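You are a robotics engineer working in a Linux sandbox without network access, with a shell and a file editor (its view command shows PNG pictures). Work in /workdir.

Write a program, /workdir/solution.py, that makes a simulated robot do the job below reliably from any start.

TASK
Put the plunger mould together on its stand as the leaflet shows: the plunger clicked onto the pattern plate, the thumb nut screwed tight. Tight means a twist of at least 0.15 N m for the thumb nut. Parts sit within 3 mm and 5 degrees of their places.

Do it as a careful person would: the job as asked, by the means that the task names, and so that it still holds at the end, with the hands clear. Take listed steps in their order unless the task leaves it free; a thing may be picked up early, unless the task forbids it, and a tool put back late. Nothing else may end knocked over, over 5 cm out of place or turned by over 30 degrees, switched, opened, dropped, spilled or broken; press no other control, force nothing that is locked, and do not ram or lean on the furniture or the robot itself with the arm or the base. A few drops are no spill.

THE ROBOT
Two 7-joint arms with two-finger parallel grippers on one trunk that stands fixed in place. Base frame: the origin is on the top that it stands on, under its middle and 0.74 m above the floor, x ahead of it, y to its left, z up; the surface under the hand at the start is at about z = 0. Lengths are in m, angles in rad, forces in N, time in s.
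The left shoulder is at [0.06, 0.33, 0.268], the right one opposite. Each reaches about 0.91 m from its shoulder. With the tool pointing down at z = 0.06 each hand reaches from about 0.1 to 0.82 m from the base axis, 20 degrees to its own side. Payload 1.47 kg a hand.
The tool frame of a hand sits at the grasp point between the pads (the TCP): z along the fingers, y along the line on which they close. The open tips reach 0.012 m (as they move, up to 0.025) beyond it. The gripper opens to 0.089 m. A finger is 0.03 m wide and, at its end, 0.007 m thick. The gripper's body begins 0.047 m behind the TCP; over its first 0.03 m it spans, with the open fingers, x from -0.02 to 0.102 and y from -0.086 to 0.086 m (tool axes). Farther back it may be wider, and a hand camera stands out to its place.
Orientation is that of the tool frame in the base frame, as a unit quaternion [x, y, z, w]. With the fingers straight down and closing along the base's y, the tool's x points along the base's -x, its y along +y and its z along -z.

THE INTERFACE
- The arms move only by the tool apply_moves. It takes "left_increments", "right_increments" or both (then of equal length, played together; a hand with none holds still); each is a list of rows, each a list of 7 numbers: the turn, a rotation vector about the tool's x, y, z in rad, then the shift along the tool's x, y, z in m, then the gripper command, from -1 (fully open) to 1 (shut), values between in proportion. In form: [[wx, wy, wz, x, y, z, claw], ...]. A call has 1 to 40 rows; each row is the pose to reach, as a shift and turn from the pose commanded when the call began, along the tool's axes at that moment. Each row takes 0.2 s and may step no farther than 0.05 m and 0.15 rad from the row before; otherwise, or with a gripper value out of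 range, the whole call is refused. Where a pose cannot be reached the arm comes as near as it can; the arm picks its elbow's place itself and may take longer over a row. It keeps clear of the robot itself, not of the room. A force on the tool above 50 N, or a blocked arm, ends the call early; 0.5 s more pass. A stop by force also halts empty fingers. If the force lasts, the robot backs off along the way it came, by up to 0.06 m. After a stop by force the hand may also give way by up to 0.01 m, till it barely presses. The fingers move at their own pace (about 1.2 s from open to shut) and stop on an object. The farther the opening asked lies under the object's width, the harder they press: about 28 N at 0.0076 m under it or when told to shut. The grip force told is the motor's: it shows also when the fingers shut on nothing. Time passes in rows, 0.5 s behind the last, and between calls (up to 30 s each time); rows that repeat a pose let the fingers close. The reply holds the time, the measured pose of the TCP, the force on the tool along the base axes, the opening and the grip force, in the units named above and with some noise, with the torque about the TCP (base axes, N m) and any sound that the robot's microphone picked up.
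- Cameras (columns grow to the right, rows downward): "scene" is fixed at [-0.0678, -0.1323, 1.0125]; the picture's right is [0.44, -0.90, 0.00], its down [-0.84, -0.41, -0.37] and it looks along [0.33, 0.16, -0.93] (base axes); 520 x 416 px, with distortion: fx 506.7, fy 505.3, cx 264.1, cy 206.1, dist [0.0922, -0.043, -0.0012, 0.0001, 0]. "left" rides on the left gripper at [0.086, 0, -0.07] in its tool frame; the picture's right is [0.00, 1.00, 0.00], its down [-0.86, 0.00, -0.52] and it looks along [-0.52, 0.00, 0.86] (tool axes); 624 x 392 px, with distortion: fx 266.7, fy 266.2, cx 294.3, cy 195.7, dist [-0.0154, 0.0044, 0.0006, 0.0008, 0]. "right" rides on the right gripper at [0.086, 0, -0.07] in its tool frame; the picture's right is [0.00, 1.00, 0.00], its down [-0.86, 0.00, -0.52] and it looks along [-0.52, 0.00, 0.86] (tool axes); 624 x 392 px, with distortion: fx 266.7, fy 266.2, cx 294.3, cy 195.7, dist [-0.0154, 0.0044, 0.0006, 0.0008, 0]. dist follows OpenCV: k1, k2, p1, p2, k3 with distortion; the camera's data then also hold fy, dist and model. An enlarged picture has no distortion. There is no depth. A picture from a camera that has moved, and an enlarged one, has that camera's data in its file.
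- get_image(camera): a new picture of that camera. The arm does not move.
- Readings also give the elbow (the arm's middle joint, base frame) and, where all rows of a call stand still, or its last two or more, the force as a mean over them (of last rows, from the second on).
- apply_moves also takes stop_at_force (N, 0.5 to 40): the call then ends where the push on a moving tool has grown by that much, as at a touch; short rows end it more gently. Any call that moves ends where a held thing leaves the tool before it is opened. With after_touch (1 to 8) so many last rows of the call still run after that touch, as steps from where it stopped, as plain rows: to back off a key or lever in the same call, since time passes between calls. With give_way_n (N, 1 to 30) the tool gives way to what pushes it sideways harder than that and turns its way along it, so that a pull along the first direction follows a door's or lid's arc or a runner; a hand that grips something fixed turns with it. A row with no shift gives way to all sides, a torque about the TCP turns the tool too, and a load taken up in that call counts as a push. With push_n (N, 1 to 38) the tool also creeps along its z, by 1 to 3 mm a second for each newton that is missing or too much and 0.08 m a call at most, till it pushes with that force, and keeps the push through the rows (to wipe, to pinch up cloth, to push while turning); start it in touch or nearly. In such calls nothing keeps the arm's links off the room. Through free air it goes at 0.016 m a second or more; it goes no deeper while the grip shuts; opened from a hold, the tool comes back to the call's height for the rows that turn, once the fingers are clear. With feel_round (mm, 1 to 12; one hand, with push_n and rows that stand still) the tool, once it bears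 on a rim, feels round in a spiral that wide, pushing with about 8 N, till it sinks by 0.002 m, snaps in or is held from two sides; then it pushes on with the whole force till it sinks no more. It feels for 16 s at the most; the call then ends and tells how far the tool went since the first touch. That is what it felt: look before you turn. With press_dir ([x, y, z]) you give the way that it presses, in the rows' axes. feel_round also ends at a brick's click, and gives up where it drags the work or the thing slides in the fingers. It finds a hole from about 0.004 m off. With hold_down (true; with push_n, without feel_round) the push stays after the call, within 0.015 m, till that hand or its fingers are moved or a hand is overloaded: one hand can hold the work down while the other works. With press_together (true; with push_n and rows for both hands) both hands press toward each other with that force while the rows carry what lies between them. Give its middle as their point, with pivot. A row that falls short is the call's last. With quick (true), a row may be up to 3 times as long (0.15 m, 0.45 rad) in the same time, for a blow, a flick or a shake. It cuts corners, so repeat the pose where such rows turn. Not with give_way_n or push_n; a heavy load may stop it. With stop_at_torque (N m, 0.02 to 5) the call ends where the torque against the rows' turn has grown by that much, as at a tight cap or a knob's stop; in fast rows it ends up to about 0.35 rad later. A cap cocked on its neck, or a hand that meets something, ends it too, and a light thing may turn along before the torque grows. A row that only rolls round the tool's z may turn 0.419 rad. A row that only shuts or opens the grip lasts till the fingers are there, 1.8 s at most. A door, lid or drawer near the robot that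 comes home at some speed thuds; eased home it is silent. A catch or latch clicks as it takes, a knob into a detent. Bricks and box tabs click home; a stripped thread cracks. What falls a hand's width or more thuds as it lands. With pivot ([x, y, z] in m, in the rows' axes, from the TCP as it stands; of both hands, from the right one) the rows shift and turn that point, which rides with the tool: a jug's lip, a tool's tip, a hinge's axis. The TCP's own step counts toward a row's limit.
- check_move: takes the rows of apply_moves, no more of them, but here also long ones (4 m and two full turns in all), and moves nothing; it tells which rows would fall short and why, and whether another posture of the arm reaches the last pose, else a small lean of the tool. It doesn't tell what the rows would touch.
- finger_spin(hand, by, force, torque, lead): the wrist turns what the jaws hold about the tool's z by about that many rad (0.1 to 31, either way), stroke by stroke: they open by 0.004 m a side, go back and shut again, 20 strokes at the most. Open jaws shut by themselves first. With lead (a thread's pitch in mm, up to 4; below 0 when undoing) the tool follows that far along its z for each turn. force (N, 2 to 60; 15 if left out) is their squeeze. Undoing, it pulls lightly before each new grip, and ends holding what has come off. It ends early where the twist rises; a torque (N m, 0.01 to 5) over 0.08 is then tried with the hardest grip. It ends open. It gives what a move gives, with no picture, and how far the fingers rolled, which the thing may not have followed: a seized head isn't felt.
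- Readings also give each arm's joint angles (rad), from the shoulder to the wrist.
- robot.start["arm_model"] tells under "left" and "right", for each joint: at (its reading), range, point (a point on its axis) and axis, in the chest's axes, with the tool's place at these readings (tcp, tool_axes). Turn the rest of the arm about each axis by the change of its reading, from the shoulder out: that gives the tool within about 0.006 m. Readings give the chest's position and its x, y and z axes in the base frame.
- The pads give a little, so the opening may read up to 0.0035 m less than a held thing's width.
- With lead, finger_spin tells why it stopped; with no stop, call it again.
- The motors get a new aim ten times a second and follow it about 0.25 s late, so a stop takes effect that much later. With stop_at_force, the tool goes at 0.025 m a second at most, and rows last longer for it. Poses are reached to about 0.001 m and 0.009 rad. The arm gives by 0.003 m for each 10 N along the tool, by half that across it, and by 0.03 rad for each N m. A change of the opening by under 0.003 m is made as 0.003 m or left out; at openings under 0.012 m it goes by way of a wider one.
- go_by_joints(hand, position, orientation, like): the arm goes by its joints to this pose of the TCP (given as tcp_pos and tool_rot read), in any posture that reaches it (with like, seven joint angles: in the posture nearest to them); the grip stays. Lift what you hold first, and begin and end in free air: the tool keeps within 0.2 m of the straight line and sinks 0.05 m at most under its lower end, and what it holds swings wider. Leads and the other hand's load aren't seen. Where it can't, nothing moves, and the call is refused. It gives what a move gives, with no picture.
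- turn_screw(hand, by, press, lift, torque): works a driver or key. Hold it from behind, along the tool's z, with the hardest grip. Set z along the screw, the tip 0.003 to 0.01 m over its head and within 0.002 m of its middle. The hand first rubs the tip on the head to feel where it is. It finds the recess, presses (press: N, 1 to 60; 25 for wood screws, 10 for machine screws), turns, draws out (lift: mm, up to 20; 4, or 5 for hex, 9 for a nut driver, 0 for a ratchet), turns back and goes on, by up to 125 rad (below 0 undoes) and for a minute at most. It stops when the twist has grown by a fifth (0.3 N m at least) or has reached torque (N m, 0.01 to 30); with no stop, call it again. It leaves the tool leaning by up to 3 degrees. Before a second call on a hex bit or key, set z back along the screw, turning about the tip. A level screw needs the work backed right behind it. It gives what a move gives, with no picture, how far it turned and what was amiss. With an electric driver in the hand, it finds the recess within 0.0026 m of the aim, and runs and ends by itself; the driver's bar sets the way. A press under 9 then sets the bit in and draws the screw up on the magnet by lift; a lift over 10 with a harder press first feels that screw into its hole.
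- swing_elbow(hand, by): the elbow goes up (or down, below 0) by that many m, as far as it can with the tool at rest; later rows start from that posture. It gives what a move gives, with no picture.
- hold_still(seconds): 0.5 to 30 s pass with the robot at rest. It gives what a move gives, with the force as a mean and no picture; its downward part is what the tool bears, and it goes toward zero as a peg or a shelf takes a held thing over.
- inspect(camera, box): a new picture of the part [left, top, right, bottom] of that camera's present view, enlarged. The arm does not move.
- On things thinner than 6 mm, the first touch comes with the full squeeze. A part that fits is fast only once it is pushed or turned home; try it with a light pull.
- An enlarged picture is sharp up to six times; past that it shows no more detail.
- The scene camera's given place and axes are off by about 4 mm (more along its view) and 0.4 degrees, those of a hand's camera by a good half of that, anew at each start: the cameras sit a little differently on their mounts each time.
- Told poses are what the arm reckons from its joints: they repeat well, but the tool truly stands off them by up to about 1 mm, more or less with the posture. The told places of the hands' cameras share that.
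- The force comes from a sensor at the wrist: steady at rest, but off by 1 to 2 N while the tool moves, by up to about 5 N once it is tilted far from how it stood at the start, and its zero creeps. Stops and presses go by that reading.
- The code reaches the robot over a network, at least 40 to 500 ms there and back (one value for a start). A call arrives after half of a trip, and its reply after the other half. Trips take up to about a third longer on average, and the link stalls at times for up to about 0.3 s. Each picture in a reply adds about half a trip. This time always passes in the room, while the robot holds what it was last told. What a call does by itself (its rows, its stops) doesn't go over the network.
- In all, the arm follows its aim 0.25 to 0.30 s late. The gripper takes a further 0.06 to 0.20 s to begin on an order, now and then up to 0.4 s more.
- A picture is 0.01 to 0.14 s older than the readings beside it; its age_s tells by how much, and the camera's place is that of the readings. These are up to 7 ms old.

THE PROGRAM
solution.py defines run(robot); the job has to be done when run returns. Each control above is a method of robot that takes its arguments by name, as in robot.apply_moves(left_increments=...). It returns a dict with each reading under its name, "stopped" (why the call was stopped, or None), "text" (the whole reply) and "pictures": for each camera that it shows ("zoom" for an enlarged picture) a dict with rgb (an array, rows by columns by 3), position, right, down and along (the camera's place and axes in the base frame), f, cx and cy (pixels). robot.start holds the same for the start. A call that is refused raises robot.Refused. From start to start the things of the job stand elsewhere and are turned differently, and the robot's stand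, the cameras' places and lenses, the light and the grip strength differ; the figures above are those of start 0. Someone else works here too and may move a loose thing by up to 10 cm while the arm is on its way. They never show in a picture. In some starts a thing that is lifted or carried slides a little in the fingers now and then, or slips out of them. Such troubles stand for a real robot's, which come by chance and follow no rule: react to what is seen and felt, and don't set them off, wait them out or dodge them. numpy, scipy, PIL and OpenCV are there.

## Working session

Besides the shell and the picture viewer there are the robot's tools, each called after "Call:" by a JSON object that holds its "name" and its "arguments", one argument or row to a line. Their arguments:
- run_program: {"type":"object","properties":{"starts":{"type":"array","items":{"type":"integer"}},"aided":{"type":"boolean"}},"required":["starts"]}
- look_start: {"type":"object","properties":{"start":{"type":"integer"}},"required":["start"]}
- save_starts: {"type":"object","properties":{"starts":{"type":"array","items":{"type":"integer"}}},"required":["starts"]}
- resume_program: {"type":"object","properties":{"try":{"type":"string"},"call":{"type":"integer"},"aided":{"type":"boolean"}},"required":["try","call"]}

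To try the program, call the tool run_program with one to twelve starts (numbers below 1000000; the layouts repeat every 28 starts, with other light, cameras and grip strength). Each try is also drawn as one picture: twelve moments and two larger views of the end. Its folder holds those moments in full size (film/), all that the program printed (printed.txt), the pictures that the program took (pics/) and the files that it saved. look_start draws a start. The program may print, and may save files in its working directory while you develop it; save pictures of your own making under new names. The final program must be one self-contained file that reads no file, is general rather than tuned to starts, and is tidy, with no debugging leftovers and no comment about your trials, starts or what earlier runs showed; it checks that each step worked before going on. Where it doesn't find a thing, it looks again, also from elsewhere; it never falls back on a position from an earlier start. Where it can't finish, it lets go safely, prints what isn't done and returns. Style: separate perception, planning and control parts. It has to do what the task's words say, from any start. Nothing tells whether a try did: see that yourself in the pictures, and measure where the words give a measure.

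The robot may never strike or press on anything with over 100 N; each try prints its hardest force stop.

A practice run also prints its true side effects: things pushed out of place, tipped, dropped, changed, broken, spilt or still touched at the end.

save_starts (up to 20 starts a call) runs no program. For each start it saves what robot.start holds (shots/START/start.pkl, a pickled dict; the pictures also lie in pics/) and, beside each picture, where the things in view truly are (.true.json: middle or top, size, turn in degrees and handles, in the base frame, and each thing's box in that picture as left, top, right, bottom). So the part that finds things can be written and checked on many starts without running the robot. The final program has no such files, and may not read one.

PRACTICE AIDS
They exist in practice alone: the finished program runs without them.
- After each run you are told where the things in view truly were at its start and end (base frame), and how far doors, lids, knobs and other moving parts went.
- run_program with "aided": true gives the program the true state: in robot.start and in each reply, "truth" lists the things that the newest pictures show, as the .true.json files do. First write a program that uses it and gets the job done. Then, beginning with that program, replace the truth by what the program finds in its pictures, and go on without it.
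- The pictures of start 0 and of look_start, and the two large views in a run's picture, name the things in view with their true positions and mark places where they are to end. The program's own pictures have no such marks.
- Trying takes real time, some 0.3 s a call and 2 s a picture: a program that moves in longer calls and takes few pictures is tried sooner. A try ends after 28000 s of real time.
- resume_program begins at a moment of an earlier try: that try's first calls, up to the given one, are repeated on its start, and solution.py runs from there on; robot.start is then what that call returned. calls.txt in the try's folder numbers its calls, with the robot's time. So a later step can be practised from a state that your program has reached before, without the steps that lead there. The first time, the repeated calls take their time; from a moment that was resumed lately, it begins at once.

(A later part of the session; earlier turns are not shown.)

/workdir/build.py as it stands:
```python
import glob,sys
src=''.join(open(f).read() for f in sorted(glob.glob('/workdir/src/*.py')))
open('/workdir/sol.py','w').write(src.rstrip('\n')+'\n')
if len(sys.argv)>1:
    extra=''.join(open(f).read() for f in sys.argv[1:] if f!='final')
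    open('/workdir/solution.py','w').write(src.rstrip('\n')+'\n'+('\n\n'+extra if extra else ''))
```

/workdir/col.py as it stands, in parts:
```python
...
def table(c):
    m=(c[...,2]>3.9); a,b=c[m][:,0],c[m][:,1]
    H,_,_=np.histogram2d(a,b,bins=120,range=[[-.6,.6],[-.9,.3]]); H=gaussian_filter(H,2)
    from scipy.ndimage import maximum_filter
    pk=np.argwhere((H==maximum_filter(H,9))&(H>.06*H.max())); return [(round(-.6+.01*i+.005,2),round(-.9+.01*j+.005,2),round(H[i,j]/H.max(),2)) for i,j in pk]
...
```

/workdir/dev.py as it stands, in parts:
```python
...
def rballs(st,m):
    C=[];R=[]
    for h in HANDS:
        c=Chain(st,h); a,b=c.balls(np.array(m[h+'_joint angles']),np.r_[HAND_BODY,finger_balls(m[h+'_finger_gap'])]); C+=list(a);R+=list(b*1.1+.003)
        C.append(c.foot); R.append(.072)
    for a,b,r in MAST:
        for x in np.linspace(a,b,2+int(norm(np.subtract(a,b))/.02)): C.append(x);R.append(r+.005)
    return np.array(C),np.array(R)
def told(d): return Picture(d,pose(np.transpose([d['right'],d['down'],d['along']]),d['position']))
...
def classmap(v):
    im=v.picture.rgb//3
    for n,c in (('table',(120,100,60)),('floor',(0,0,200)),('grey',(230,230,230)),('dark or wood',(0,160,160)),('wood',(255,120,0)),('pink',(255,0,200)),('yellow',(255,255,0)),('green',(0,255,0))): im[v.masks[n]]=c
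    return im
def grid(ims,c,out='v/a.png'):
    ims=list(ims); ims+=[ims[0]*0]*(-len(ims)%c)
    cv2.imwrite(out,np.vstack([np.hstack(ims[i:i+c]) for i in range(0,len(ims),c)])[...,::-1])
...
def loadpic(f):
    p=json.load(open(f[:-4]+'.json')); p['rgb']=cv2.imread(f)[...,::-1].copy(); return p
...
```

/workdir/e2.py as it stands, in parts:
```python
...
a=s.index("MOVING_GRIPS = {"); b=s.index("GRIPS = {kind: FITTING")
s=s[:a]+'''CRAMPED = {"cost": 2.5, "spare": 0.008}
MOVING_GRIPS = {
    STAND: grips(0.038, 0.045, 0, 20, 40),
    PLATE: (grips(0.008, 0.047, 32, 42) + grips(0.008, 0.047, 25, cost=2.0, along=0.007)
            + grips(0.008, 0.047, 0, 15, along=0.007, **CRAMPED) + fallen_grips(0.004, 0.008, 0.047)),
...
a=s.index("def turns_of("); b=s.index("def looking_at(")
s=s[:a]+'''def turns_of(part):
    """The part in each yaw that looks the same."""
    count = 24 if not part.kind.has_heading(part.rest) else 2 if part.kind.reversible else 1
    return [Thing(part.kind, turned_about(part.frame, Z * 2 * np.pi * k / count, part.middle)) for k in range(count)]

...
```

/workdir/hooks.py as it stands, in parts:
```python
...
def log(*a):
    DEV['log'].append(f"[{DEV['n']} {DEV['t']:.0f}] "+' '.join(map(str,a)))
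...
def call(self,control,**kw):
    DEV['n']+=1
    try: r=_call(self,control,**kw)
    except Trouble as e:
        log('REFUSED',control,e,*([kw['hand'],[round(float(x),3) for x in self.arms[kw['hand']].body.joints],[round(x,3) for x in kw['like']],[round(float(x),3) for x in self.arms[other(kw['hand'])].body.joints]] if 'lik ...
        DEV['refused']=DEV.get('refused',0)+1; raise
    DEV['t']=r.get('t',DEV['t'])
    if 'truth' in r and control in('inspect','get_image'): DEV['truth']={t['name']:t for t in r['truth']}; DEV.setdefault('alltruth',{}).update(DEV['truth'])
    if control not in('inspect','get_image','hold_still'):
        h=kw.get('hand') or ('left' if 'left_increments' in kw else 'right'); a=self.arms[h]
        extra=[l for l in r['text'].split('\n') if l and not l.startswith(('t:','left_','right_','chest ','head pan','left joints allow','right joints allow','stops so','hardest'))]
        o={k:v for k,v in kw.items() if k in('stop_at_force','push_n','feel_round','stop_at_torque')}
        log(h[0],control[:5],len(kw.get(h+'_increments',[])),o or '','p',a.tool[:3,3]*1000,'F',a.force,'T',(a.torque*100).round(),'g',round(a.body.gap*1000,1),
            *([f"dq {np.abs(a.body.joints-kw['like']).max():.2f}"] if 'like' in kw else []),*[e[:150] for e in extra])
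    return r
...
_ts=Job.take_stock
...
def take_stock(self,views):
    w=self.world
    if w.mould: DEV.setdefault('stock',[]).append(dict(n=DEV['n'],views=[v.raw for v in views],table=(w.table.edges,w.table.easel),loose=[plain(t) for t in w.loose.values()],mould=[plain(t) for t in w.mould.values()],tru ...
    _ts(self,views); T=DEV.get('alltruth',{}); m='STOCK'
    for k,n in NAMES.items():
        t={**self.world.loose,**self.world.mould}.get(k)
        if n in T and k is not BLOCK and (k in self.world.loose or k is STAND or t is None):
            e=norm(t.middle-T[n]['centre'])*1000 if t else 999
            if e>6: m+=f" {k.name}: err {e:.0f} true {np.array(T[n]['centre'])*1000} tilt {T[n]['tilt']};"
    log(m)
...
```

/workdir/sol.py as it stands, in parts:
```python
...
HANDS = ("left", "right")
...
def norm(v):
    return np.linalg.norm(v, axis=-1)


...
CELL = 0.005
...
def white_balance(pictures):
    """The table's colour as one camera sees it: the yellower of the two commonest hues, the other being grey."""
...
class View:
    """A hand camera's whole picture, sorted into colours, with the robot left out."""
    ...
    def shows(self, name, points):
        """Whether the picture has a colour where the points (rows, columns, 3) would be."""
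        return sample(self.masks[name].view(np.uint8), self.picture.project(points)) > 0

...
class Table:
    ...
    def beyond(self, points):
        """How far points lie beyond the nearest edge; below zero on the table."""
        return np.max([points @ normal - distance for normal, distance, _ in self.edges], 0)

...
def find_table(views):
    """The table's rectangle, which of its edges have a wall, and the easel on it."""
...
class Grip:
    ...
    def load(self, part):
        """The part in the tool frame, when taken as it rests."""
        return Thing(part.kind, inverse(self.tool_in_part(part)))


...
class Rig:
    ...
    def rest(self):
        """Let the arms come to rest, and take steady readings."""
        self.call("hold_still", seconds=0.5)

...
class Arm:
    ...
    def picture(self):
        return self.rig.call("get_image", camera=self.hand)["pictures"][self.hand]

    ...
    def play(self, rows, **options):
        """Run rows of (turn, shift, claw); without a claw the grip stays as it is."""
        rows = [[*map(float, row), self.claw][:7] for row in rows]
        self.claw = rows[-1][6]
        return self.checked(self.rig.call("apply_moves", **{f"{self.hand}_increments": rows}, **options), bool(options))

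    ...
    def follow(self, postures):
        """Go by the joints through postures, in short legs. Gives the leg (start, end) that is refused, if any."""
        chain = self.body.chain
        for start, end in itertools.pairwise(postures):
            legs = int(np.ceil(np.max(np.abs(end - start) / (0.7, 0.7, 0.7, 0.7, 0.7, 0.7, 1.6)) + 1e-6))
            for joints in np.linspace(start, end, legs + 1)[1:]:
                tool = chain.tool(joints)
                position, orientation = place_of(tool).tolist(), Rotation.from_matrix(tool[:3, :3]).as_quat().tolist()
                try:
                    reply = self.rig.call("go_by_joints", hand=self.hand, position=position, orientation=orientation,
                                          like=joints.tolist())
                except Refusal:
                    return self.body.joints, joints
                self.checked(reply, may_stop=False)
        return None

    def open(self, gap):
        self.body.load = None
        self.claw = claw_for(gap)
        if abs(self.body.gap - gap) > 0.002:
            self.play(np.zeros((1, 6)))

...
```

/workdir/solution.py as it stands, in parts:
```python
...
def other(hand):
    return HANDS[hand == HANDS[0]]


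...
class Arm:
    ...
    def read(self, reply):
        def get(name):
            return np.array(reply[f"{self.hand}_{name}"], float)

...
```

Call:
{"name": "run_program", "arguments": {
  "starts": [152,153,154,155,156,157,158,159,160,161,162,163]
}}

```text
start 152: the program ran to its end; ended at 772 s after 440 calls; force stops 0; side effects: none; picture: runs/046_start152/film.png
truly, at the start (base frame, m): mould stand middle [0.238, -0.23, 0.026], turned 99.0 degrees; pattern plate middle [0.242, 0.034, 0.01], turned -90.0 degrees; mould barrel middle [0.35, 0.221, 0.037], turned 115.0 degrees; coil spring middle [0.18, 0.144, 0.023], turned -117.0 degrees; spring collar middle [0.225, 0.093, 0.005], turned -9.0 degrees; cross handle middle [0.364, -0.264, 0.007], turned -54.0 degrees; plunger middle [0.237, 0.27, 0.014], turned 90.0 degrees; thumb nut middle [0.243, -0.038, 0.01], turned -168.0 degrees; leaflet middle [0.56, -0.107, 0.133], turned -78.0 degrees; peg block middle [0.28, -0.11, 0.014], turned -90.0 degrees
truly, at the end (base frame, m): mould stand middle [0.238, -0.23, 0.026], turned 99.0 degrees; pattern plate middle [0.239, -0.23, 0.058], turned 52.0 degrees; mould barrel middle [0.239, -0.23, 0.051], turned 144.0 degrees; coil spring middle [0.239, -0.23, 0.111], turned -149.0 degrees; spring collar middle [0.239, -0.23, 0.138], turned -56.0 degrees; cross handle middle [0.239, -0.23, 0.151], turned -120.0 degrees; plunger middle [0.239, -0.23, 0.115], turned -120.0 degrees; thumb nut middle [0.239, -0.23, 0.167], turned -99.0 degrees; leaflet middle [0.56, -0.107, 0.133], turned -78.0 degrees; peg block middle [0.28, -0.11, 0.014], turned -90.0 degrees
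The mould is put together and the thumb nut is tight.

start 153: the program ran to its end; ended at 850 s after 511 calls; force stops 0; side effects: none; picture: runs/046_start153/film.png
truly, at the start (base frame, m): mould stand middle [0.232, -0.022, 0.026], turned -71.0 degrees; pattern plate middle [0.345, -0.048, 0.01], turned 21.0 degrees; mould barrel middle [0.142, 0.192, 0.037], turned -115.0 degrees; coil spring middle [0.336, -0.274, 0.023], turned -24.0 degrees; spring collar middle [0.349, 0.079, 0.005], turned 16.0 degrees; cross handle middle [0.219, -0.319, 0.007], turned -168.0 degrees; plunger middle [0.281, 0.257, 0.014], turned -168.0 degrees; thumb nut middle [0.136, -0.029, 0.01], turned 89.0 degrees; leaflet middle [0.511, -0.056, 0.133], turned -89.0 degrees; peg block middle [0.28, -0.16, 0.014], turned -90.0 degrees
truly, at the end (base frame, m): mould stand middle [0.232, -0.022, 0.026], turned -71.0 degrees; pattern plate middle [0.232, -0.021, 0.058], turned 129.0 degrees; mould barrel middle [0.232, -0.021, 0.051], turned -10.0 degrees; coil spring middle [0.231, -0.021, 0.111], turned 36.0 degrees; spring collar middle [0.231, -0.021, 0.138], turned 160.0 degrees; cross handle middle [0.232, -0.02, 0.151], turned 125.0 degrees; plunger middle [0.232, -0.021, 0.115], turned -147.0 degrees; thumb nut middle [0.232, -0.021, 0.167], turned -46.0 degrees; leaflet middle [0.511, -0.056, 0.133], turned -89.0 degrees; peg block middle [0.28, -0.16, 0.014], turned -90.0 degrees
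The mould is put together and the thumb nut is tight.

start 154: the program ran to its end; ended at 884 s after 497 calls; force stops 0; side effects: none; picture: runs/046_start154/film.png
truly, at the start (base frame, m): mould stand middle [0.197, -0.134, 0.026], turned -24.0 degrees; pattern plate middle [0.383, -0.02, 0.01], turned 132.0 degrees; mould barrel middle [0.203, 0.139, 0.037], turned 17.0 degrees; coil spring middle [0.405, -0.307, 0.023], turned 28.0 degrees; spring collar middle [0.301, -0.227, 0.005], turned -36.0 degrees; cross handle middle [0.197, -0.361, 0.007], turned 83.0 degrees; plunger middle [0.408, -0.186, 0.014], turned -123.0 degrees; thumb nut middle [0.2, -0.449, 0.01], turned -157.0 degrees; leaflet middle [0.615, -0.133, 0.133], turned -90.0 degrees; peg block middle [0.33, -0.31, 0.014], turned -90.0 degrees
truly, at the end (base frame, m): mould stand middle [0.197, -0.134, 0.026], turned -24.0 degrees; pattern plate middle [0.196, -0.135, 0.058], turned -45.0 degrees; mould barrel middle [0.196, -0.135, 0.051], turned 77.0 degrees; coil spring middle [0.196, -0.135, 0.111], turned -107.0 degrees; spring collar middle [0.196, -0.135, 0.138], turned 9.0 degrees; cross handle middle [0.196, -0.136, 0.151], turned 26.0 degrees; plunger middle [0.196, -0.135, 0.115], turned -156.0 degrees; thumb nut middle [0.196, -0.135, 0.167], turned -117.0 degrees; leaflet middle [0.615, -0.133, 0.133], turned -90.0 degrees; peg block middle [0.33, -0.31, 0.014], turned -90.0 degrees
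The mould is put together and the thumb nut is tight.

start 155: the program ran to its end; ended at 673 s after 436 calls; force stops 0; side effects: none; picture: runs/046_start155/film.png
truly, at the start (base frame, m): mould stand middle [0.191, -0.07, 0.026], turned -97.0 degrees; pattern plate middle [0.204, 0.286, 0.01], turned 139.0 degrees; mould barrel middle [0.31, 0.194, 0.037], turned -59.0 degrees; coil spring middle [0.427, 0.061, 0.023], turned 159.0 degrees; spring collar middle [0.162, 0.036, 0.005], turned -114.0 degrees; cross handle middle [0.348, -0.015, 0.007], turned 91.0 degrees; plunger middle [0.21, 0.17, 0.014], turned -112.0 degrees; thumb nut middle [0.375, -0.253, 0.01], turned -15.0 degrees; peg block middle [0.33, -0.11, 0.014], turned -90.0 degrees; leaflet middle [0.615, 0.031, 0.133], turned -80.0 degrees
truly, at the end (base frame, m): mould stand middle [0.191, -0.07, 0.026], turned -97.0 degrees; pattern plate middle [0.191, -0.07, 0.058], turned 150.0 degrees; mould barrel middle [0.191, -0.071, 0.051], turned -63.0 degrees; spring collar middle [0.191, -0.071, 0.138], turned -69.0 degrees; cross handle middle [0.191, -0.07, 0.151], turned -10.0 degrees; plunger middle [0.191, -0.07, 0.115], turned 169.0 degrees; thumb nut middle [0.191, -0.07, 0.167], turned 105.0 degrees; peg block middle [0.33, -0.11, 0.014], turned -90.0 degrees; leaflet middle [0.615, 0.031, 0.133], turned -80.0 degrees
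The mould is put together and the thumb nut is tight.

start 156: the program ran to its end; ended at 827 s after 458 calls; force stops 0; side effects: none; picture: runs/046_start156/film.png
truly, at the start (base frame, m): mould stand middle [0.45, 0.263, 0.026], turned 103.0 degrees; pattern plate middle [0.329, 0.462, 0.01], turned 103.0 degrees; mould barrel middle [0.366, 0.346, 0.037], turned 35.0 degrees; coil spring middle [0.045, 0.154, 0.023], turned 117.0 degrees; spring collar middle [0.316, 0.3, 0.005], turned -155.0 degrees; cross handle middle [-0.025, 0.128, 0.007], turned -13.0 degrees; plunger middle [0.498, 0.418, 0.014], turned 3.0 degrees; leaflet middle [0.556, 0.061, 0.133], turned -142.0 degrees; peg block middle [0.226, 0.113, 0.014], turned -135.0 degrees
truly, at the end (base frame, m): mould stand middle [0.451, 0.263, 0.026], turned 103.0 degrees; pattern plate middle [0.452, 0.264, 0.058], turned -47.0 degrees; mould barrel middle [0.452, 0.263, 0.051], turned 20.0 degrees; coil spring middle [0.452, 0.263, 0.111], turned 23.0 degrees; spring collar middle [0.452, 0.263, 0.138], turned -168.0 degrees; cross handle middle [0.451, 0.264, 0.151], turned -162.0 degrees; plunger middle [0.452, 0.264, 0.115], turned 107.0 degrees; thumb nut middle [0.452, 0.264, 0.167], turned 155.0 degrees; leaflet middle [0.556, 0.061, 0.133], turned -142.0 degrees; peg block middle [0.226, 0.113, 0.014], turned -135.0 degrees
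The mould is put together and the thumb nut is tight.

start 157: the program ran to its end; ended at 1242 s after 793 calls; force stops 0; side effects: none; picture: runs/046_start157/film.png
truly, at the start (base frame, m): mould stand middle [0.148, 0.102, 0.026], turned 108.0 degrees; pattern plate middle [0.336, 0.153, 0.01], turned -119.0 degrees; mould barrel middle [0.329, -0.13, 0.037], turned -133.0 degrees; coil spring middle [0.331, -0.233, 0.023], turned 116.0 degrees; spring collar middle [0.176, -0.184, 0.005], turned -103.0 degrees; cross handle middle [0.377, -0.439, 0.007], turned 159.0 degrees; plunger middle [0.094, -0.103, 0.014], turned 36.0 degrees; thumb nut middle [0.224, -0.151, 0.01], turned -168.0 degrees; leaflet middle [0.612, -0.227, 0.133], turned -105.0 degrees; peg block middle [0.33, -0.31, 0.014], turned -90.0 degrees; sealed corn starch tub middle [0.65, -0.65, 0.064], turned -90.0 degrees
truly, at the end (base frame, m): mould stand middle [0.148, 0.102, 0.026], turned 108.0 degrees; mould barrel middle [0.148, 0.102, 0.051], turned -164.0 degrees; coil spring middle [0.148, 0.103, 0.111], turned 129.0 degrees; spring collar middle [0.148, 0.102, 0.138], turned -35.0 degrees; cross handle middle [0.148, 0.102, 0.151], turned 175.0 degrees; plunger middle [0.148, 0.102, 0.115], turned 79.0 degrees; thumb nut middle [0.148, 0.102, 0.167], turned 6.0 degrees; leaflet middle [0.612, -0.227, 0.133], turned -105.0 degrees; peg block middle [0.33, -0.31, 0.014], turned -90.0 degrees
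A step went wrong: the left arm was stopped: stopped (left hand): the arm was blocked; the commanded pose is now the measured one.
A step went wrong: the left arm was stopped: stopped (left hand): the arm was blocked; the commanded pose is now the measured one.
A step went wrong: the left arm was stopped: stopped (left hand): the arm was blocked (upper arm on something outside); the commanded pose is now the measured one.
A step went wrong: the left arm was stopped: stopped (left hand): the arm was blocked; the commanded pose is now the measured one.
A step went wrong: the left arm was stopped: stopped (left hand): the arm was blocked; the commanded pose is now the measured one.
A step went wrong: the left arm was stopped: stopped (left hand): the arm was blocked; the commanded pose is now the measured one.
A step went wrong: the left arm was stopped: stopped (left hand): the arm was blocked; the commanded pose is now the measured one.
A step went wrong: the left arm was stopped: stopped (left hand): the arm was blocked; the commanded pose is now the measured one.
A step went wrong: the collar slipped out of the fingers.
A step went wrong: the left arm was stopped: stopped (left hand): the arm was blocked; the commanded pose is now the measured one.
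A step went wrong: the handle slipped out of the fingers.
The mould is put together and the thumb nut is tight.

start 158: the program ran to its end; ended at 867 s after 493 calls; force stops 0; side effects: none; picture: runs/046_start158/film.png
truly, at the start (base frame, m): mould stand middle [0.215, 0.056, 0.026], turned -174.0 degrees; pattern plate middle [0.042, 0.184, 0.01], turned -75.0 degrees; mould barrel middle [0.096, -0.068, 0.037], turned 60.0 degrees; coil spring middle [0.227, -0.091, 0.023], turned 58.0 degrees; spring collar middle [0.115, -0.172, 0.005], turned -25.0 degrees; cross handle middle [0.331, -0.327, 0.007], turned -114.0 degrees; plunger middle [0.321, -0.061, 0.014], turned -66.0 degrees; thumb nut middle [0.165, -0.329, 0.01], turned 53.0 degrees; leaflet middle [0.526, -0.155, 0.133], turned -80.0 degrees; peg block middle [0.23, -0.21, 0.014], turned -90.0 degrees; sealed corn starch tub middle [0.55, -0.55, 0.064], turned -90.0 degrees
truly, at the end (base frame, m): mould stand middle [0.215, 0.056, 0.026], turned -174.0 degrees; pattern plate middle [0.216, 0.057, 0.058], turned 84.0 degrees; mould barrel middle [0.216, 0.057, 0.051], turned 61.0 degrees; coil spring middle [0.215, 0.056, 0.111], turned -1.0 degrees; spring collar middle [0.216, 0.056, 0.138], turned 6.0 degrees; cross handle middle [0.216, 0.057, 0.151], turned -49.0 degrees; plunger middle [0.216, 0.057, 0.115], turned -144.0 degrees; thumb nut middle [0.216, 0.057, 0.167], turned 21.0 degrees; leaflet middle [0.526, -0.155, 0.133], turned -80.0 degrees; peg block middle [0.23, -0.21, 0.014], turned -90.0 degrees
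The mould is put together and the thumb nut is tight.

start 159: the program ran to its end; ended at 707 s after 458 calls; force stops 0; side effects: none; picture: runs/046_start159/film.png
truly, at the start (base frame, m): mould stand middle [0.221, 0.26, 0.026], turned 14.0 degrees; pattern plate middle [0.282, 0.388, 0.01], turned -143.0 degrees; mould barrel middle [0.43, 0.2, 0.037], turned -6.0 degrees; spring collar middle [0.333, 0.221, 0.005], turned 80.0 degrees; cross handle middle [0.353, 0.287, 0.007], turned -26.0 degrees; plunger middle [0.433, 0.448, 0.014], turned 24.0 degrees; thumb nut middle [0.183, 0.022, 0.01], turned -5.0 degrees; leaflet middle [0.545, 0.013, 0.133], turned -130.0 degrees; peg block middle [0.226, 0.113, 0.014], turned -135.0 degrees
truly, at the end (base frame, m): mould stand middle [0.221, 0.26, 0.026], turned 14.0 degrees; pattern plate middle [0.221, 0.26, 0.058], turned -117.0 degrees; mould barrel middle [0.221, 0.261, 0.051], turned 174.0 degrees; coil spring middle [0.221, 0.261, 0.111], turned -126.0 degrees; spring collar middle [0.222, 0.26, 0.138], turned -133.0 degrees; cross handle middle [0.221, 0.261, 0.151], turned -90.0 degrees; plunger middle [0.221, 0.26, 0.115], turned -1.0 degrees; thumb nut middle [0.221, 0.26, 0.167], turned 86.0 degrees; leaflet middle [0.545, 0.013, 0.133], turned -130.0 degrees; peg block middle [0.226, 0.113, 0.014], turned -135.0 degrees
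The mould is put together and the thumb nut is tight.

start 160: the program ran to its end; ended at 905 s after 489 calls; force stops 0; side effects: none; picture: runs/046_start160/film.png
truly, at the start (base frame, m): mould stand middle [0.126, -0.013, 0.026], turned 90.0 degrees; pattern plate middle [0.379, -0.149, 0.01], turned -52.0 degrees; mould barrel middle [0.212, 0.299, 0.037], turned 111.0 degrees; coil spring middle [0.124, 0.081, 0.023], turned 132.0 degrees; spring collar middle [0.082, -0.113, 0.005], turned -172.0 degrees; cross handle middle [0.308, -0.005, 0.007], turned 30.0 degrees; plunger middle [0.322, 0.232, 0.014], turned -46.0 degrees; thumb nut middle [0.22, -0.024, 0.01], turned -96.0 degrees; leaflet middle [0.542, -0.145, 0.133], turned -91.0 degrees; peg block middle [0.28, -0.16, 0.014], turned -90.0 degrees
truly, at the end (base frame, m): mould stand middle [0.131, -0.018, 0.026], turned 92.0 degrees; mould barrel middle [0.131, -0.018, 0.051], turned 114.0 degrees; spring collar middle [0.132, -0.018, 0.138], turned -52.0 degrees; cross handle middle [0.131, -0.019, 0.151], turned 24.0 degrees; thumb nut middle [0.131, -0.019, 0.167], turned 82.0 degrees; leaflet middle [0.542, -0.145, 0.133], turned -91.0 degrees; peg block middle [0.28, -0.16, 0.014], turned -90.0 degrees
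A step went wrong: the spring slipped out of the fingers.
The mould is put together and the thumb nut is tight.

start 161: the program ran to its end; ended at 849 s after 507 calls; force stops 0; side effects: none; picture: runs/046_start161/film.png
truly, at the start (base frame, m): mould stand middle [0.216, 0.36, 0.026], turned 90.0 degrees; pattern plate middle [0.228, 0.456, 0.01], turned 173.0 degrees; mould barrel middle [0.04, 0.227, 0.037], turned 175.0 degrees; coil spring middle [0.315, 0.351, 0.023], turned 157.0 degrees; spring collar middle [0.058, -0.082, 0.005], turned 16.0 degrees; cross handle middle [0.256, -0.052, 0.007], turned 20.0 degrees; plunger middle [0.068, 0.549, 0.014], turned 147.0 degrees; thumb nut middle [0.257, 0.259, 0.01], turned 45.0 degrees; leaflet middle [0.511, 0.235, 0.133], turned -89.0 degrees; peg block middle [0.23, 0.09, 0.014], turned -90.0 degrees; sealed corn starch tub middle [0.55, -0.25, 0.064], turned -90.0 degrees
truly, at the end (base frame, m): mould stand middle [0.251, 0.361, 0.026], turned 90.0 degrees; mould barrel middle [0.25, 0.362, 0.051], turned -81.0 degrees; coil spring middle [0.25, 0.361, 0.111], turned 126.0 degrees; spring collar middle [0.25, 0.362, 0.138], turned 91.0 degrees; cross handle middle [0.249, 0.361, 0.151], turned -83.0 degrees; plunger middle [0.249, 0.361, 0.115], turned 96.0 degrees; thumb nut middle [0.249, 0.361, 0.167], turned -103.0 degrees; leaflet middle [0.511, 0.235, 0.133], turned -89.0 degrees; peg block middle [0.23, 0.09, 0.014], turned -90.0 degrees
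The mould is put together and the thumb nut is tight.

start 162: the program ran to its end; ended at 1054 s after 647 calls; force stops 0; side effects: none; picture: runs/046_start162/film.png
truly, at the start (base frame, m): mould stand middle [0.138, -0.182, 0.026], turned 150.0 degrees; pattern plate middle [0.377, -0.023, 0.01], turned -56.0 degrees; mould barrel middle [0.27, 0.113, 0.037], turned -4.0 degrees; coil spring middle [0.328, -0.509, 0.023], turned 18.0 degrees; spring collar middle [0.377, -0.23, 0.005], turned -116.0 degrees; cross handle middle [0.17, -0.353, 0.007], turned 103.0 degrees; plunger middle [0.254, -0.168, 0.014], turned 68.0 degrees; thumb nut middle [0.31, -0.076, 0.01], turned -64.0 degrees; leaflet middle [0.615, -0.268, 0.133], turned -101.0 degrees; peg block middle [0.33, -0.31, 0.014], turned -90.0 degrees; sealed corn starch tub middle [0.65, -0.65, 0.064], turned -90.0 degrees
truly, at the end (base frame, m): mould stand middle [0.138, -0.182, 0.026], turned 150.0 degrees; mould barrel middle [0.137, -0.182, 0.051], turned -165.0 degrees; coil spring middle [0.137, -0.182, 0.111], turned 108.0 degrees; spring collar middle [0.137, -0.181, 0.138], turned 125.0 degrees; cross handle middle [0.136, -0.182, 0.151], turned -166.0 degrees; plunger middle [0.137, -0.182, 0.115], turned -167.0 degrees; thumb nut middle [0.137, -0.182, 0.167], turned -21.0 degrees; leaflet middle [0.615, -0.268, 0.133], turned -101.0 degrees; peg block middle [0.33, -0.31, 0.014], turned -90.0 degrees; sealed corn starch tub middle [0.65, -0.65, 0.064], turned -90.0 degrees
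A step went wrong: the barrel is not where it was.
A step went wrong: the barrel slipped out of the fingers.
A step went wrong: the left arm finds no way to the spring.
A step went wrong: the right arm finds no way to the spring.
A step went wrong: the spring is not where it seemed to be.
A step went wrong: the handle slipped out of the fingers.
The mould is put together and the thumb nut is tight.

start 163: the program ran to its end; ended at 1087 s after 627 calls; force stops 0; side effects: none; picture: runs/046_start163/film.png
truly, at the start (base frame, m): mould stand middle [0.246, 0.165, 0.026], turned 95.0 degrees; pattern plate middle [0.396, 0.145, 0.01], turned -51.0 degrees; mould barrel middle [0.134, 0.039, 0.037], turned 9.0 degrees; coil spring middle [0.153, -0.158, 0.023], turned -170.0 degrees; spring collar middle [0.208, -0.124, 0.005], turned -98.0 degrees; cross handle middle [0.405, -0.164, 0.007], turned 174.0 degrees; plunger middle [0.082, 0.195, 0.014], turned 67.0 degrees; thumb nut middle [0.269, 0.038, 0.01], turned -60.0 degrees; leaflet middle [0.584, 0.105, 0.133], turned -97.0 degrees; peg block middle [0.28, -0.06, 0.014], turned -90.0 degrees
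truly, at the end (base frame, m): mould stand middle [0.246, 0.165, 0.026], turned 95.0 degrees; mould barrel middle [0.248, 0.165, 0.051], turned -36.0 degrees; coil spring middle [0.247, 0.166, 0.111], turned 145.0 degrees; spring collar middle [0.247, 0.166, 0.138], turned -129.0 degrees; cross handle middle [0.246, 0.166, 0.151], turned 131.0 degrees; thumb nut middle [0.247, 0.166, 0.167], turned 134.0 degrees; leaflet middle [0.584, 0.105, 0.133], turned -97.0 degrees; peg block middle [0.28, -0.06, 0.014], turned -90.0 degrees
A step went wrong: the pattern plate slipped out of the fingers.
A step went wrong: the pattern plate slipped out of the fingers.
A step went wrong: the pattern plate slipped out of the fingers.
The mould is put together and the thumb nut is tight.
```

View /workdir/runs/046_start157/film.png

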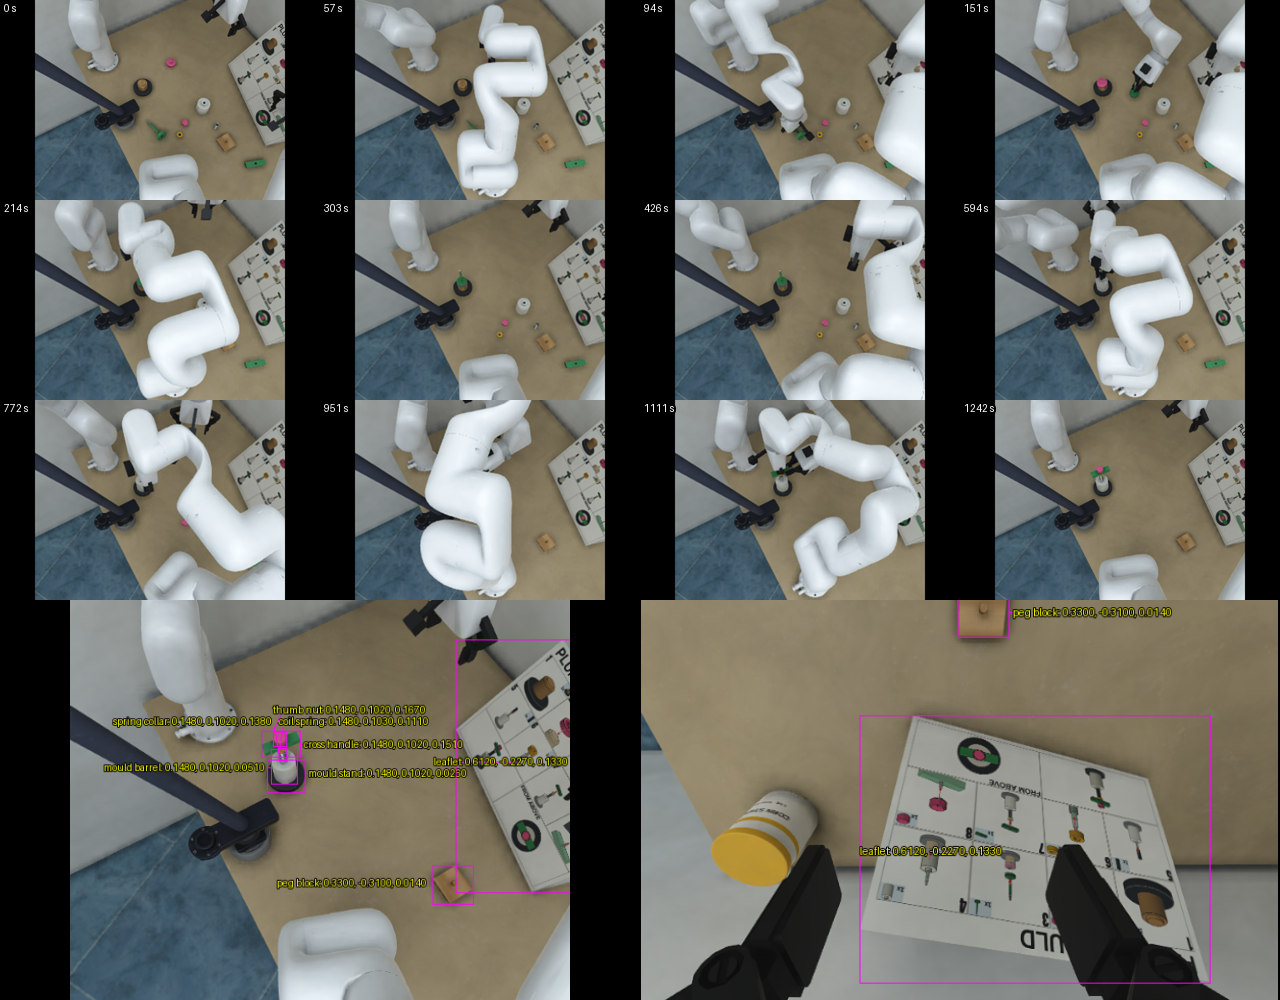

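```bash
cd /workdir; awk '{$3="";print}' runs/046_start157/calls.txt | sed -n 1,330p | awk '{printf "%s %d %s;",$1,$2,$3}' | sed 's/apply_moves/am/g;s/go_by_joints/gj/g;s/hold_still/hs/g;s/get_image/IM/g;s/inspect/Z/g'; echo; grep -v -E "^[0-9]+ [0-9.]+ s [a-z_]+$" runs/046_start157/calls.txt | head; ls runs | grep -E "start(17|45|73|101|129)$"
```

```text
1 1 am;2 2 am;3 3 gj;4 3 IM;5 6 gj;6 6 IM;7 9 gj;8 9 IM;9 11 gj;10 11 IM;11 13 gj;12 13 IM;13 16 gj;14 16 IM;15 18 gj;16 18 IM;17 20 gj;18 22 gj;19 22 IM;20 45 gj;21 46 gj;22 47 am;23 50 gj;24 51 gj;25 54 gj;26 55 hs;27 55 Z;28 57 am;29 60 am;30 62 am;31 63 am;32 64 am;33 66 gj;34 67 hs;35 67 Z;36 68 Z;37 69 am;38 71 am;39 73 am;40 74 am;41 75 am;42 76 hs;43 76 Z;44 81 gj;45 83 gj;46 85 am;47 88 gj;48 89 gj;49 91 gj;50 92 hs;51 92 Z;52 94 am;53 96 am;54 98 am;55 99 am;56 100 am;57 102 gj;58 105 gj;59 106 hs;60 106 Z;61 109 am;62 112 am;63 115 am;64 116 am;65 117 am;66 118 am;67 125 gj;68 127 gj;69 128 hs;70 128 Z;71 130 am;72 133 am;73 134 am;74 136 am;75 137 am;76 140 gj;77 142 gj;78 143 hs;79 144 Z;80 148 am;81 151 am;82 153 am;83 154 am;84 155 am;85 157 am;86 160 gj;87 162 gj;88 163 am;89 165 gj;90 166 gj;91 167 hs;92 167 Z;93 169 am;94 172 am;95 173 am;96 174 am;97 176 am;98 178 gj;99 179 hs;100 179 Z;101 180 Z;102 182 am;103 186 am;104 188 am;105 189 am;106 190 am;107 191 am;108 192 am;109 193 am;110 195 am;111 196 hs;112 196 Z;113 202 gj;114 203 gj;115 205 gj;116 207 gj;117 209 gj;118 211 gj;119 213 gj;120 215 gj;121 217 am;122 219 gj;123 221 gj;124 224 gj;125 226 gj;126 228 am;127 229 gj;128 229 IM;129 232 gj;130 232 IM;131 234 gj;132 234 IM;133 237 gj;134 237 IM;135 238 gj;136 238 IM;137 241 gj;138 241 IM;139 244 gj;140 244 IM;141 245 gj;142 247 gj;143 247 IM;144 255 gj;145 257 gj;146 259 gj;147 261 gj;148 263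 gj;149 265 gj;150 267 gj;151 270 gj;152 272 gj;153 273 gj;154 273 IM;155 276 gj;156 276 IM;157 279 gj;158 279 IM;159 282 gj;160 282 IM;161 288 gj;162 289 gj;163 290 gj;164 292 gj;165 294 gj;166 296 gj;167 297 gj;168 299 gj;169 300 gj;170 302 gj;171 303 gj;172 303 IM;173 306 gj;174 306 IM;175 308 gj;176 308 IM;177 311 gj;178 311 IM;179 313 gj;180 313 IM;181 316 gj;182 316 IM;183 318 gj;184 319 IM;185 320 gj;186 322 gj;187 322 IM;188 331 gj;189 332 gj;190 333 gj;191 336 gj;192 337 gj;193 338 gj;194 341 gj;195 343 gj;196 346 gj;197 348 gj;198 351 gj;199 354 gj;200 354 gj;201 355 IM;202 357 gj;203 357 IM;204 360 gj;205 360 IM;206 363 gj;207 363 IM;208 364 gj;209 364 IM;210 367 gj;211 367 IM;212 369 gj;213 369 IM;214 371 gj;215 373 gj;216 373 IM;217 382 gj;218 383 gj;219 385 gj;220 386 gj;221 388 gj;222 390 gj;223 393 gj;224 395 gj;225 398 gj;226 399 gj;227 399 IM;228 402 gj;229 402 IM;230 404 gj;231 404 IM;232 407 gj;233 407 IM;234 408 gj;235 408 IM;236 411 gj;237 411 IM;238 413 gj;239 414 gj;240 415 IM;241 416 gj;242 418 gj;243 418 IM;244 426 gj;245 428 gj;246 429 gj;247 430 gj;248 432 gj;249 434 gj;250 436 gj;251 438 gj;252 441 gj;253 444 gj;254 445 gj;255 446 gj;256 449 gj;257 451 gj;258 454 gj;259 455 gj;260 455 IM;261 457 gj;262 458 IM;263 460 gj;264 460 IM;265 463 gj;266 463 IM;267 464 gj;268 464 IM;269 467 gj;270 467 IM;271 470 gj;272 470 IM;273 472 gj;274 473 gj;275 473 IM;276 481 gj;277 483 gj;278 484 gj;279 486 gj;280 487 gj;281 489 gj;282 490 gj;283 493 gj;284 496 gj;285 498 gj;286 499 gj;287 500 gj;288 500 IM;289 503 gj;290 503 IM;291 506 gj;292 506 IM;293 508 gj;294 509 IM;295 515 gj;296 516 gj;297 517 am;298 520 gj;299 522 gj;300 523 hs;301 523 Z;302 525 am;303 528 am;304 530 am;305 531 am;306 532 am;307 535 gj;308 536 hs;309 536 Z;310 536 Z;311 538 Z;312 540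 am;313 541 am;314 550 am;315 551 am;316 554 am;317 555 hs;318 555 Z;319 560 gj;320 561 am;321 563 gj;322 564 hs;323 565 Z;324 566 am;325 569 am;326 570 am;327 571 am;328 573 am;329 574 gj;330 576 gj;
015_start17
040_start101
042_start129
```

```bash
cd /workdir && cat dev.py t_sv.py; ls runs/046_start157/pics | head -20; cat runs/046_start157/pics/*1_left.json | head -40; ls sv | head -40 | tr '\n' ' '
```

```text
from sol import *
import pickle,time,sys
np.set_printoptions(precision=3,suppress=True,linewidth=200)
def rballs(st,m):
    C=[];R=[]
    for h in HANDS:
        c=Chain(st,h); a,b=c.balls(np.array(m[h+'_joint angles']),np.r_[HAND_BODY,finger_balls(m[h+'_finger_gap'])]); C+=list(a);R+=list(b*1.1+.003)
        C.append(c.foot); R.append(.072)
    for a,b,r in MAST:
        for x in np.linspace(a,b,2+int(norm(np.subtract(a,b))/.02)): C.append(x);R.append(r+.005)
    return np.array(C),np.array(R)
def told(d): return Picture(d,pose(np.transpose([d['right'],d['down'],d['along']]),d['position']))
def views(s):
    st,out=pickle.load(open(f'sv/{s}.pkl','rb')); V=[]
    for hh in HANDS:
        ps=[(told(r['pictures'][h]),m) for h,r,m in out if h==hh]
        bal=white_balance([p for p,m in ps]); V+=[View(p,bal,rballs(st,m)) for p,m in ps]; V[-1].bal=bal
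    T={}
    for r in [st]+[r for h,r,m in out]:
        for t in r['truth']: T[t['name']]=t
    return st,V,T
def classmap(v):
    im=v.picture.rgb//3
    for n,c in (('table',(120,100,60)),('floor',(0,0,200)),('grey',(230,230,230)),('dark or wood',(0,160,160)),('wood',(255,120,0)),('pink',(255,0,200)),('yellow',(255,255,0)),('green',(0,255,0))): im[v.masks[n]]=c
    return im
def grid(ims,c,out='v/a.png'):
    ims=list(ims); ims+=[ims[0]*0]*(-len(ims)%c)
    cv2.imwrite(out,np.vstack([np.hstack(ims[i:i+c]) for i in range(0,len(ims),c)])[...,::-1])
NAMES={STAND:'mould stand',PLATE:'pattern plate',PLUNGER:'plunger',BARREL:'mould barrel',SPRING:'coil spring',COLLAR:'spring collar',HANDLE:'cross handle',NUT:'thumb nut',BLOCK:'peg block',TUB:'sealed corn starch tub'}
import json
def loadpic(f):
    p=json.load(open(f[:-4]+'.json')); p['rgb']=cv2.imread(f)[...,::-1].copy(); return p
def drawfit(pic,things,blockers=(),k=1.5,col=(255,0,0),im=None):
    if im is None: im=cv2.resize(pic.rgb,None,fx=k,fy=k,interpolation=cv2.INTER_CUBIC)
    for t in things:
        P,_=edges_of(t,pic.position); P=P[unobstructed(P,pic.position,list(things)+list(blockers))]
        for u in (pic.project(P)+.5)*k-.5:
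            if abs(u).max()<4000: cv2.circle(im,tuple(np.round(u*8).astype(int)),8,col,-1,cv2.LINE_AA,3)
    return im
from dev import *
W={}
for s in (map(int,sys.argv[1:]) if sys.argv[1:] else range(28)):
    st,V,T=views(s); t0=time.time(); tb=find_table(V); t1=time.time()
    L=T['leaflet']; c=carry(tb.easel,[[.0965,0,0]])[0]
    msg=f"{s} "+' '.join(f"{np.degrees(np.arctan2(n[1],n[0])):.0f}:{d:.3f}{'W' if w else ''}" for n,d,w in tb.edges)+f" easel {(c[:2]-L['centre'][:2])*1000//1} {wrap(np.degrees(np.arctan2(tb.easel[1,0],tb.easel[0,0]))-90-L['yaw'],360):.0f} |"
    S=Search(V,tb); F={}
    for k in (TUB,STAND,BLOCK,PLATE,NUT,COLLAR,PLUNGER,HANDLE,BARREL,SPRING):
        f=S.find(k); t=T.get(NAMES[k])
        if f is not None: S.explain([f]); F[k.name]=f.frame
        if f is None: msg+=f' {k.name[:4]}:NONE'
        elif t is None: msg+=f' {k.name[:4]}@{f.middle[:2].round(2)}'
        else:
            msg+=f' {norm(f.middle[:2]-t["centre"][:2])*1000:.0f}'
            if abs(np.degrees(f.tilt)-t['tilt'])>15: msg+='TILT'
            if k is HANDLE: msg+=f'/{wrap(np.degrees(f.yaw)-t["yaw"],180):.0f}'
    print(msg,f'{t1-t0:.1f} {time.time()-t1:.1f}s'); W[s]=(tb.edges,tb.easel,F)
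if not sys.argv[1:]: pickle.dump(W,open('worlds.pkl','wb'))
000_left.json
000_left.png
000_right.json
000_right.png
000_scene.json
000_scene.png
004_left.json
004_left.png
007_left.json
007_left.png
009_left.json
009_left.png
012_left.json
012_left.png
014_right.json
014_right.png
016_right.json
016_right.png
019_right.json
019_right.png
{"position": [0.4631, 0.1045, 0.4293], "right": [1.0, -0.0047, 0.0002], "down": [-0.0042, -0.8562, 0.5167], "along": [-0.0023, -0.5167, -0.8562], "f": 266.7, "cx": 294.3, "cy": 195.7, "fy": 266.2, "dist": [-0.0154, 0.0044, 0.0006, 0.0008, 0], "model": "radial", "age_s": 0.035}{"position": [0.2851, 0.112, 0.3894], "right": [0.5008, -0.8656, 0.0014], "down": [-0.7383, -0.4265, 0.5225], "along": [-0.4516, -0.2627, -0.8527], "f": 266.7, "cx": 294.3, "cy": 195.7, "fy": 266.2, "dist": [-0.0154, 0.0044, 0.0006, 0.0008, 0], "model": "radial", "age_s": 0.036}{"position": [0.4622, -0.066, 0.4308], "right": [-1.0, 0.0003, 0.0009], "down": [0.0008, 0.8574, 0.5147], "along": [-0.0005, 0.5147, -0.8574], "f": 266.7, "cx": 294.3, "cy": 195.7, "fy": 266.2, "dist": [-0.0154, 0.0044, 0.0006, 0.0008, 0], "model": "radial", "age_s": 0.018}0.pkl 1.pkl 10.pkl 11.pkl 12.pkl 13.pkl 14.pkl 15.pkl 16.pkl 17.pkl 18.pkl 19.pkl 2.pkl 20.pkl 21.pkl 22.pkl 23.pkl 24.pkl 25.pkl 26.pkl 27.pkl 3.pkl 31.pkl 4.pkl 5.pkl 6.pkl 7.pkl 8.pkl 9.pkl 
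```

```bash
cd /workdir && cat > t_wall.py <<'E'
from dev import *
import glob,re
def runviews(d):
    s=int(d.split('start')[-1]); st,out=pickle.load(open(f'sv/{s%28}.pkl','rb')); V=[]
    for h in HANDS:
        fs=sorted(f for f in glob.glob(f'{d}/pics/*_{h}.png') if '/000_' not in f)[:4]
        ps=[told(loadpic(f)) for f in fs]; bal=white_balance(ps)
        ref=[(told(r['pictures'][hh]),m) for hh,r,m in out if hh==h]
        for p in ps:
            m=min(ref,key=lambda x:norm(x[0].position-p.position))[1]
            V.append(View(p,bal,rballs(st,m)))
    return V
def votes(views,tb):
    x,y=np.meshgrid(np.arange(-0.8,1.3,CELL),np.arange(-1.2,1.2,CELL)); ground=np.stack([x,y,0*x],-1)
    cells=ground[tb.beyond(ground)<0]; msg=''
    for n,dist,w in sorted(tb.edges,key=lambda e:np.arctan2(e[0][1],e[0][0]+.3*e[0][1])):
        al=np.cross(Z,n)
        strip=(np.linspace((cells@al).min(),(cells@al).max(),80)[:,None,None]*al+(dist+np.linspace(.03,.15,8))[:,None]*n)
        c={k:sum(v.shows(k,strip).sum() for v in views) for k in('floor','green','grey','table')}
        msg+=f" | {np.degrees(np.arctan2(n[1],n[0])):.0f}:{dist:.2f}{'W' if w else 'o'} {c['floor']},{c['green']},{c['grey']}"
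    return msg
if __name__=='__main__':
    ds=sorted(sum([glob.glob('runs/'+p) for p in sys.argv[1:]],[]),key=lambda d:(int(d.split('start')[-1])%28,d))
    for d in ds:
        V=runviews(d); tb=find_table(V); s=int(d.split('start')[-1]); print(s%28,s,votes(V,tb),flush=True)
E
export OMP_NUM_THREADS=1 OPENBLAS_NUM_THREADS=1; python t_wall.py "*_start157" "040_start101" "042_start129"; python - <<'E'
from t_wall import *
V=runviews('runs/046_start157')
grid([cv2.resize(np.hstack([v.picture.rgb,classmap(v)]),None,fx=.55,fy=.55,interpolation=cv2.INTER_AREA) for v in V],2)
E
```

```text
17 101  | -90:0.82o 44,200,30 | -0:0.79W 0,2,1550 | 90:0.47W 0,0,1135 | 180:0.06o 550,2,273
17 129  | -90:0.83o 346,128,277 | -0:0.79W 0,0,1894 | 90:0.46W 0,0,1043 | 180:0.06o 399,0,242
17 157  | -90:0.82o 193,218,261 | -0:0.78W 0,3,1567 | 90:0.47W 0,0,867 | 180:0.07o 718,4,417
```

View /workdir/v/a.png

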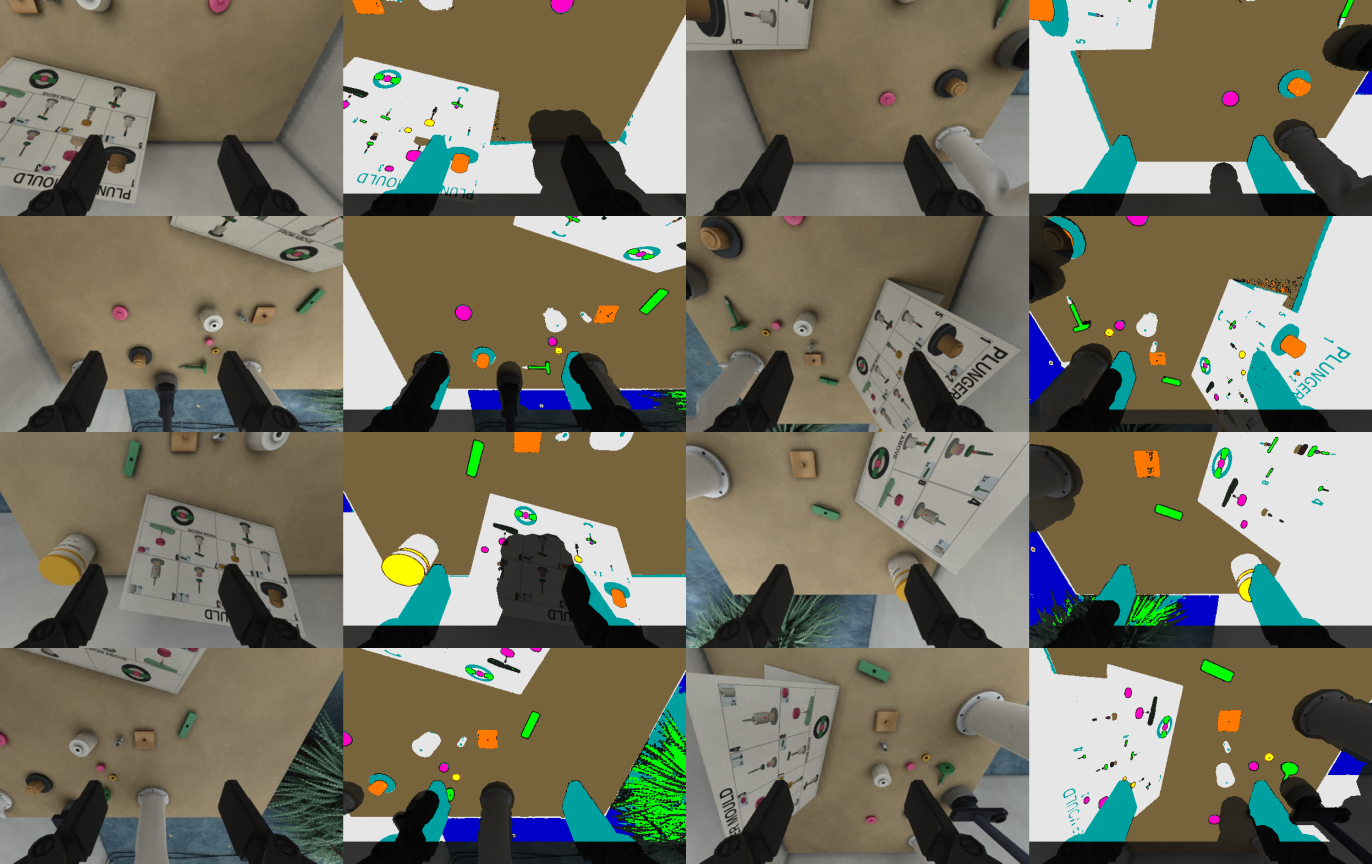

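```bash
cd /workdir && cp solution.py final_v5.py && python - <<'E'
s=open('hooks.py').read()
s=s.replace("""*([f"dq {np.abs(a.body.joints-kw['like']).max():.2f}"] if 'like' in kw else []),*[e[:150] for e in extra])""",
"""*([f"dq {np.abs(a.body.joints-kw['like']).max():.2f}"] if 'like' in kw else []),*[e[:150] for e in extra],
            *(['Q',[round(float(x),3) for x in a.body.joints],[round(float(x),3) for x in kw.get('like',[])],[round(float(x),3) for x in self.arms[other(h)].body.joints]] if 'blocked' in r['text'] or 'short' in r['text'] else []))""")
s=s.replace("    _ts(self,views); T=","    _ts(self,views); log('EDGES',[(round(np.degrees(np.arctan2(n[1],n[0])),1),round(d,3),bool(w)) for n,d,w in w.table.edges]); T=")
open('hooks.py','w').write(s)
E
python build.py hooks.py
```

```text
(no output)
```

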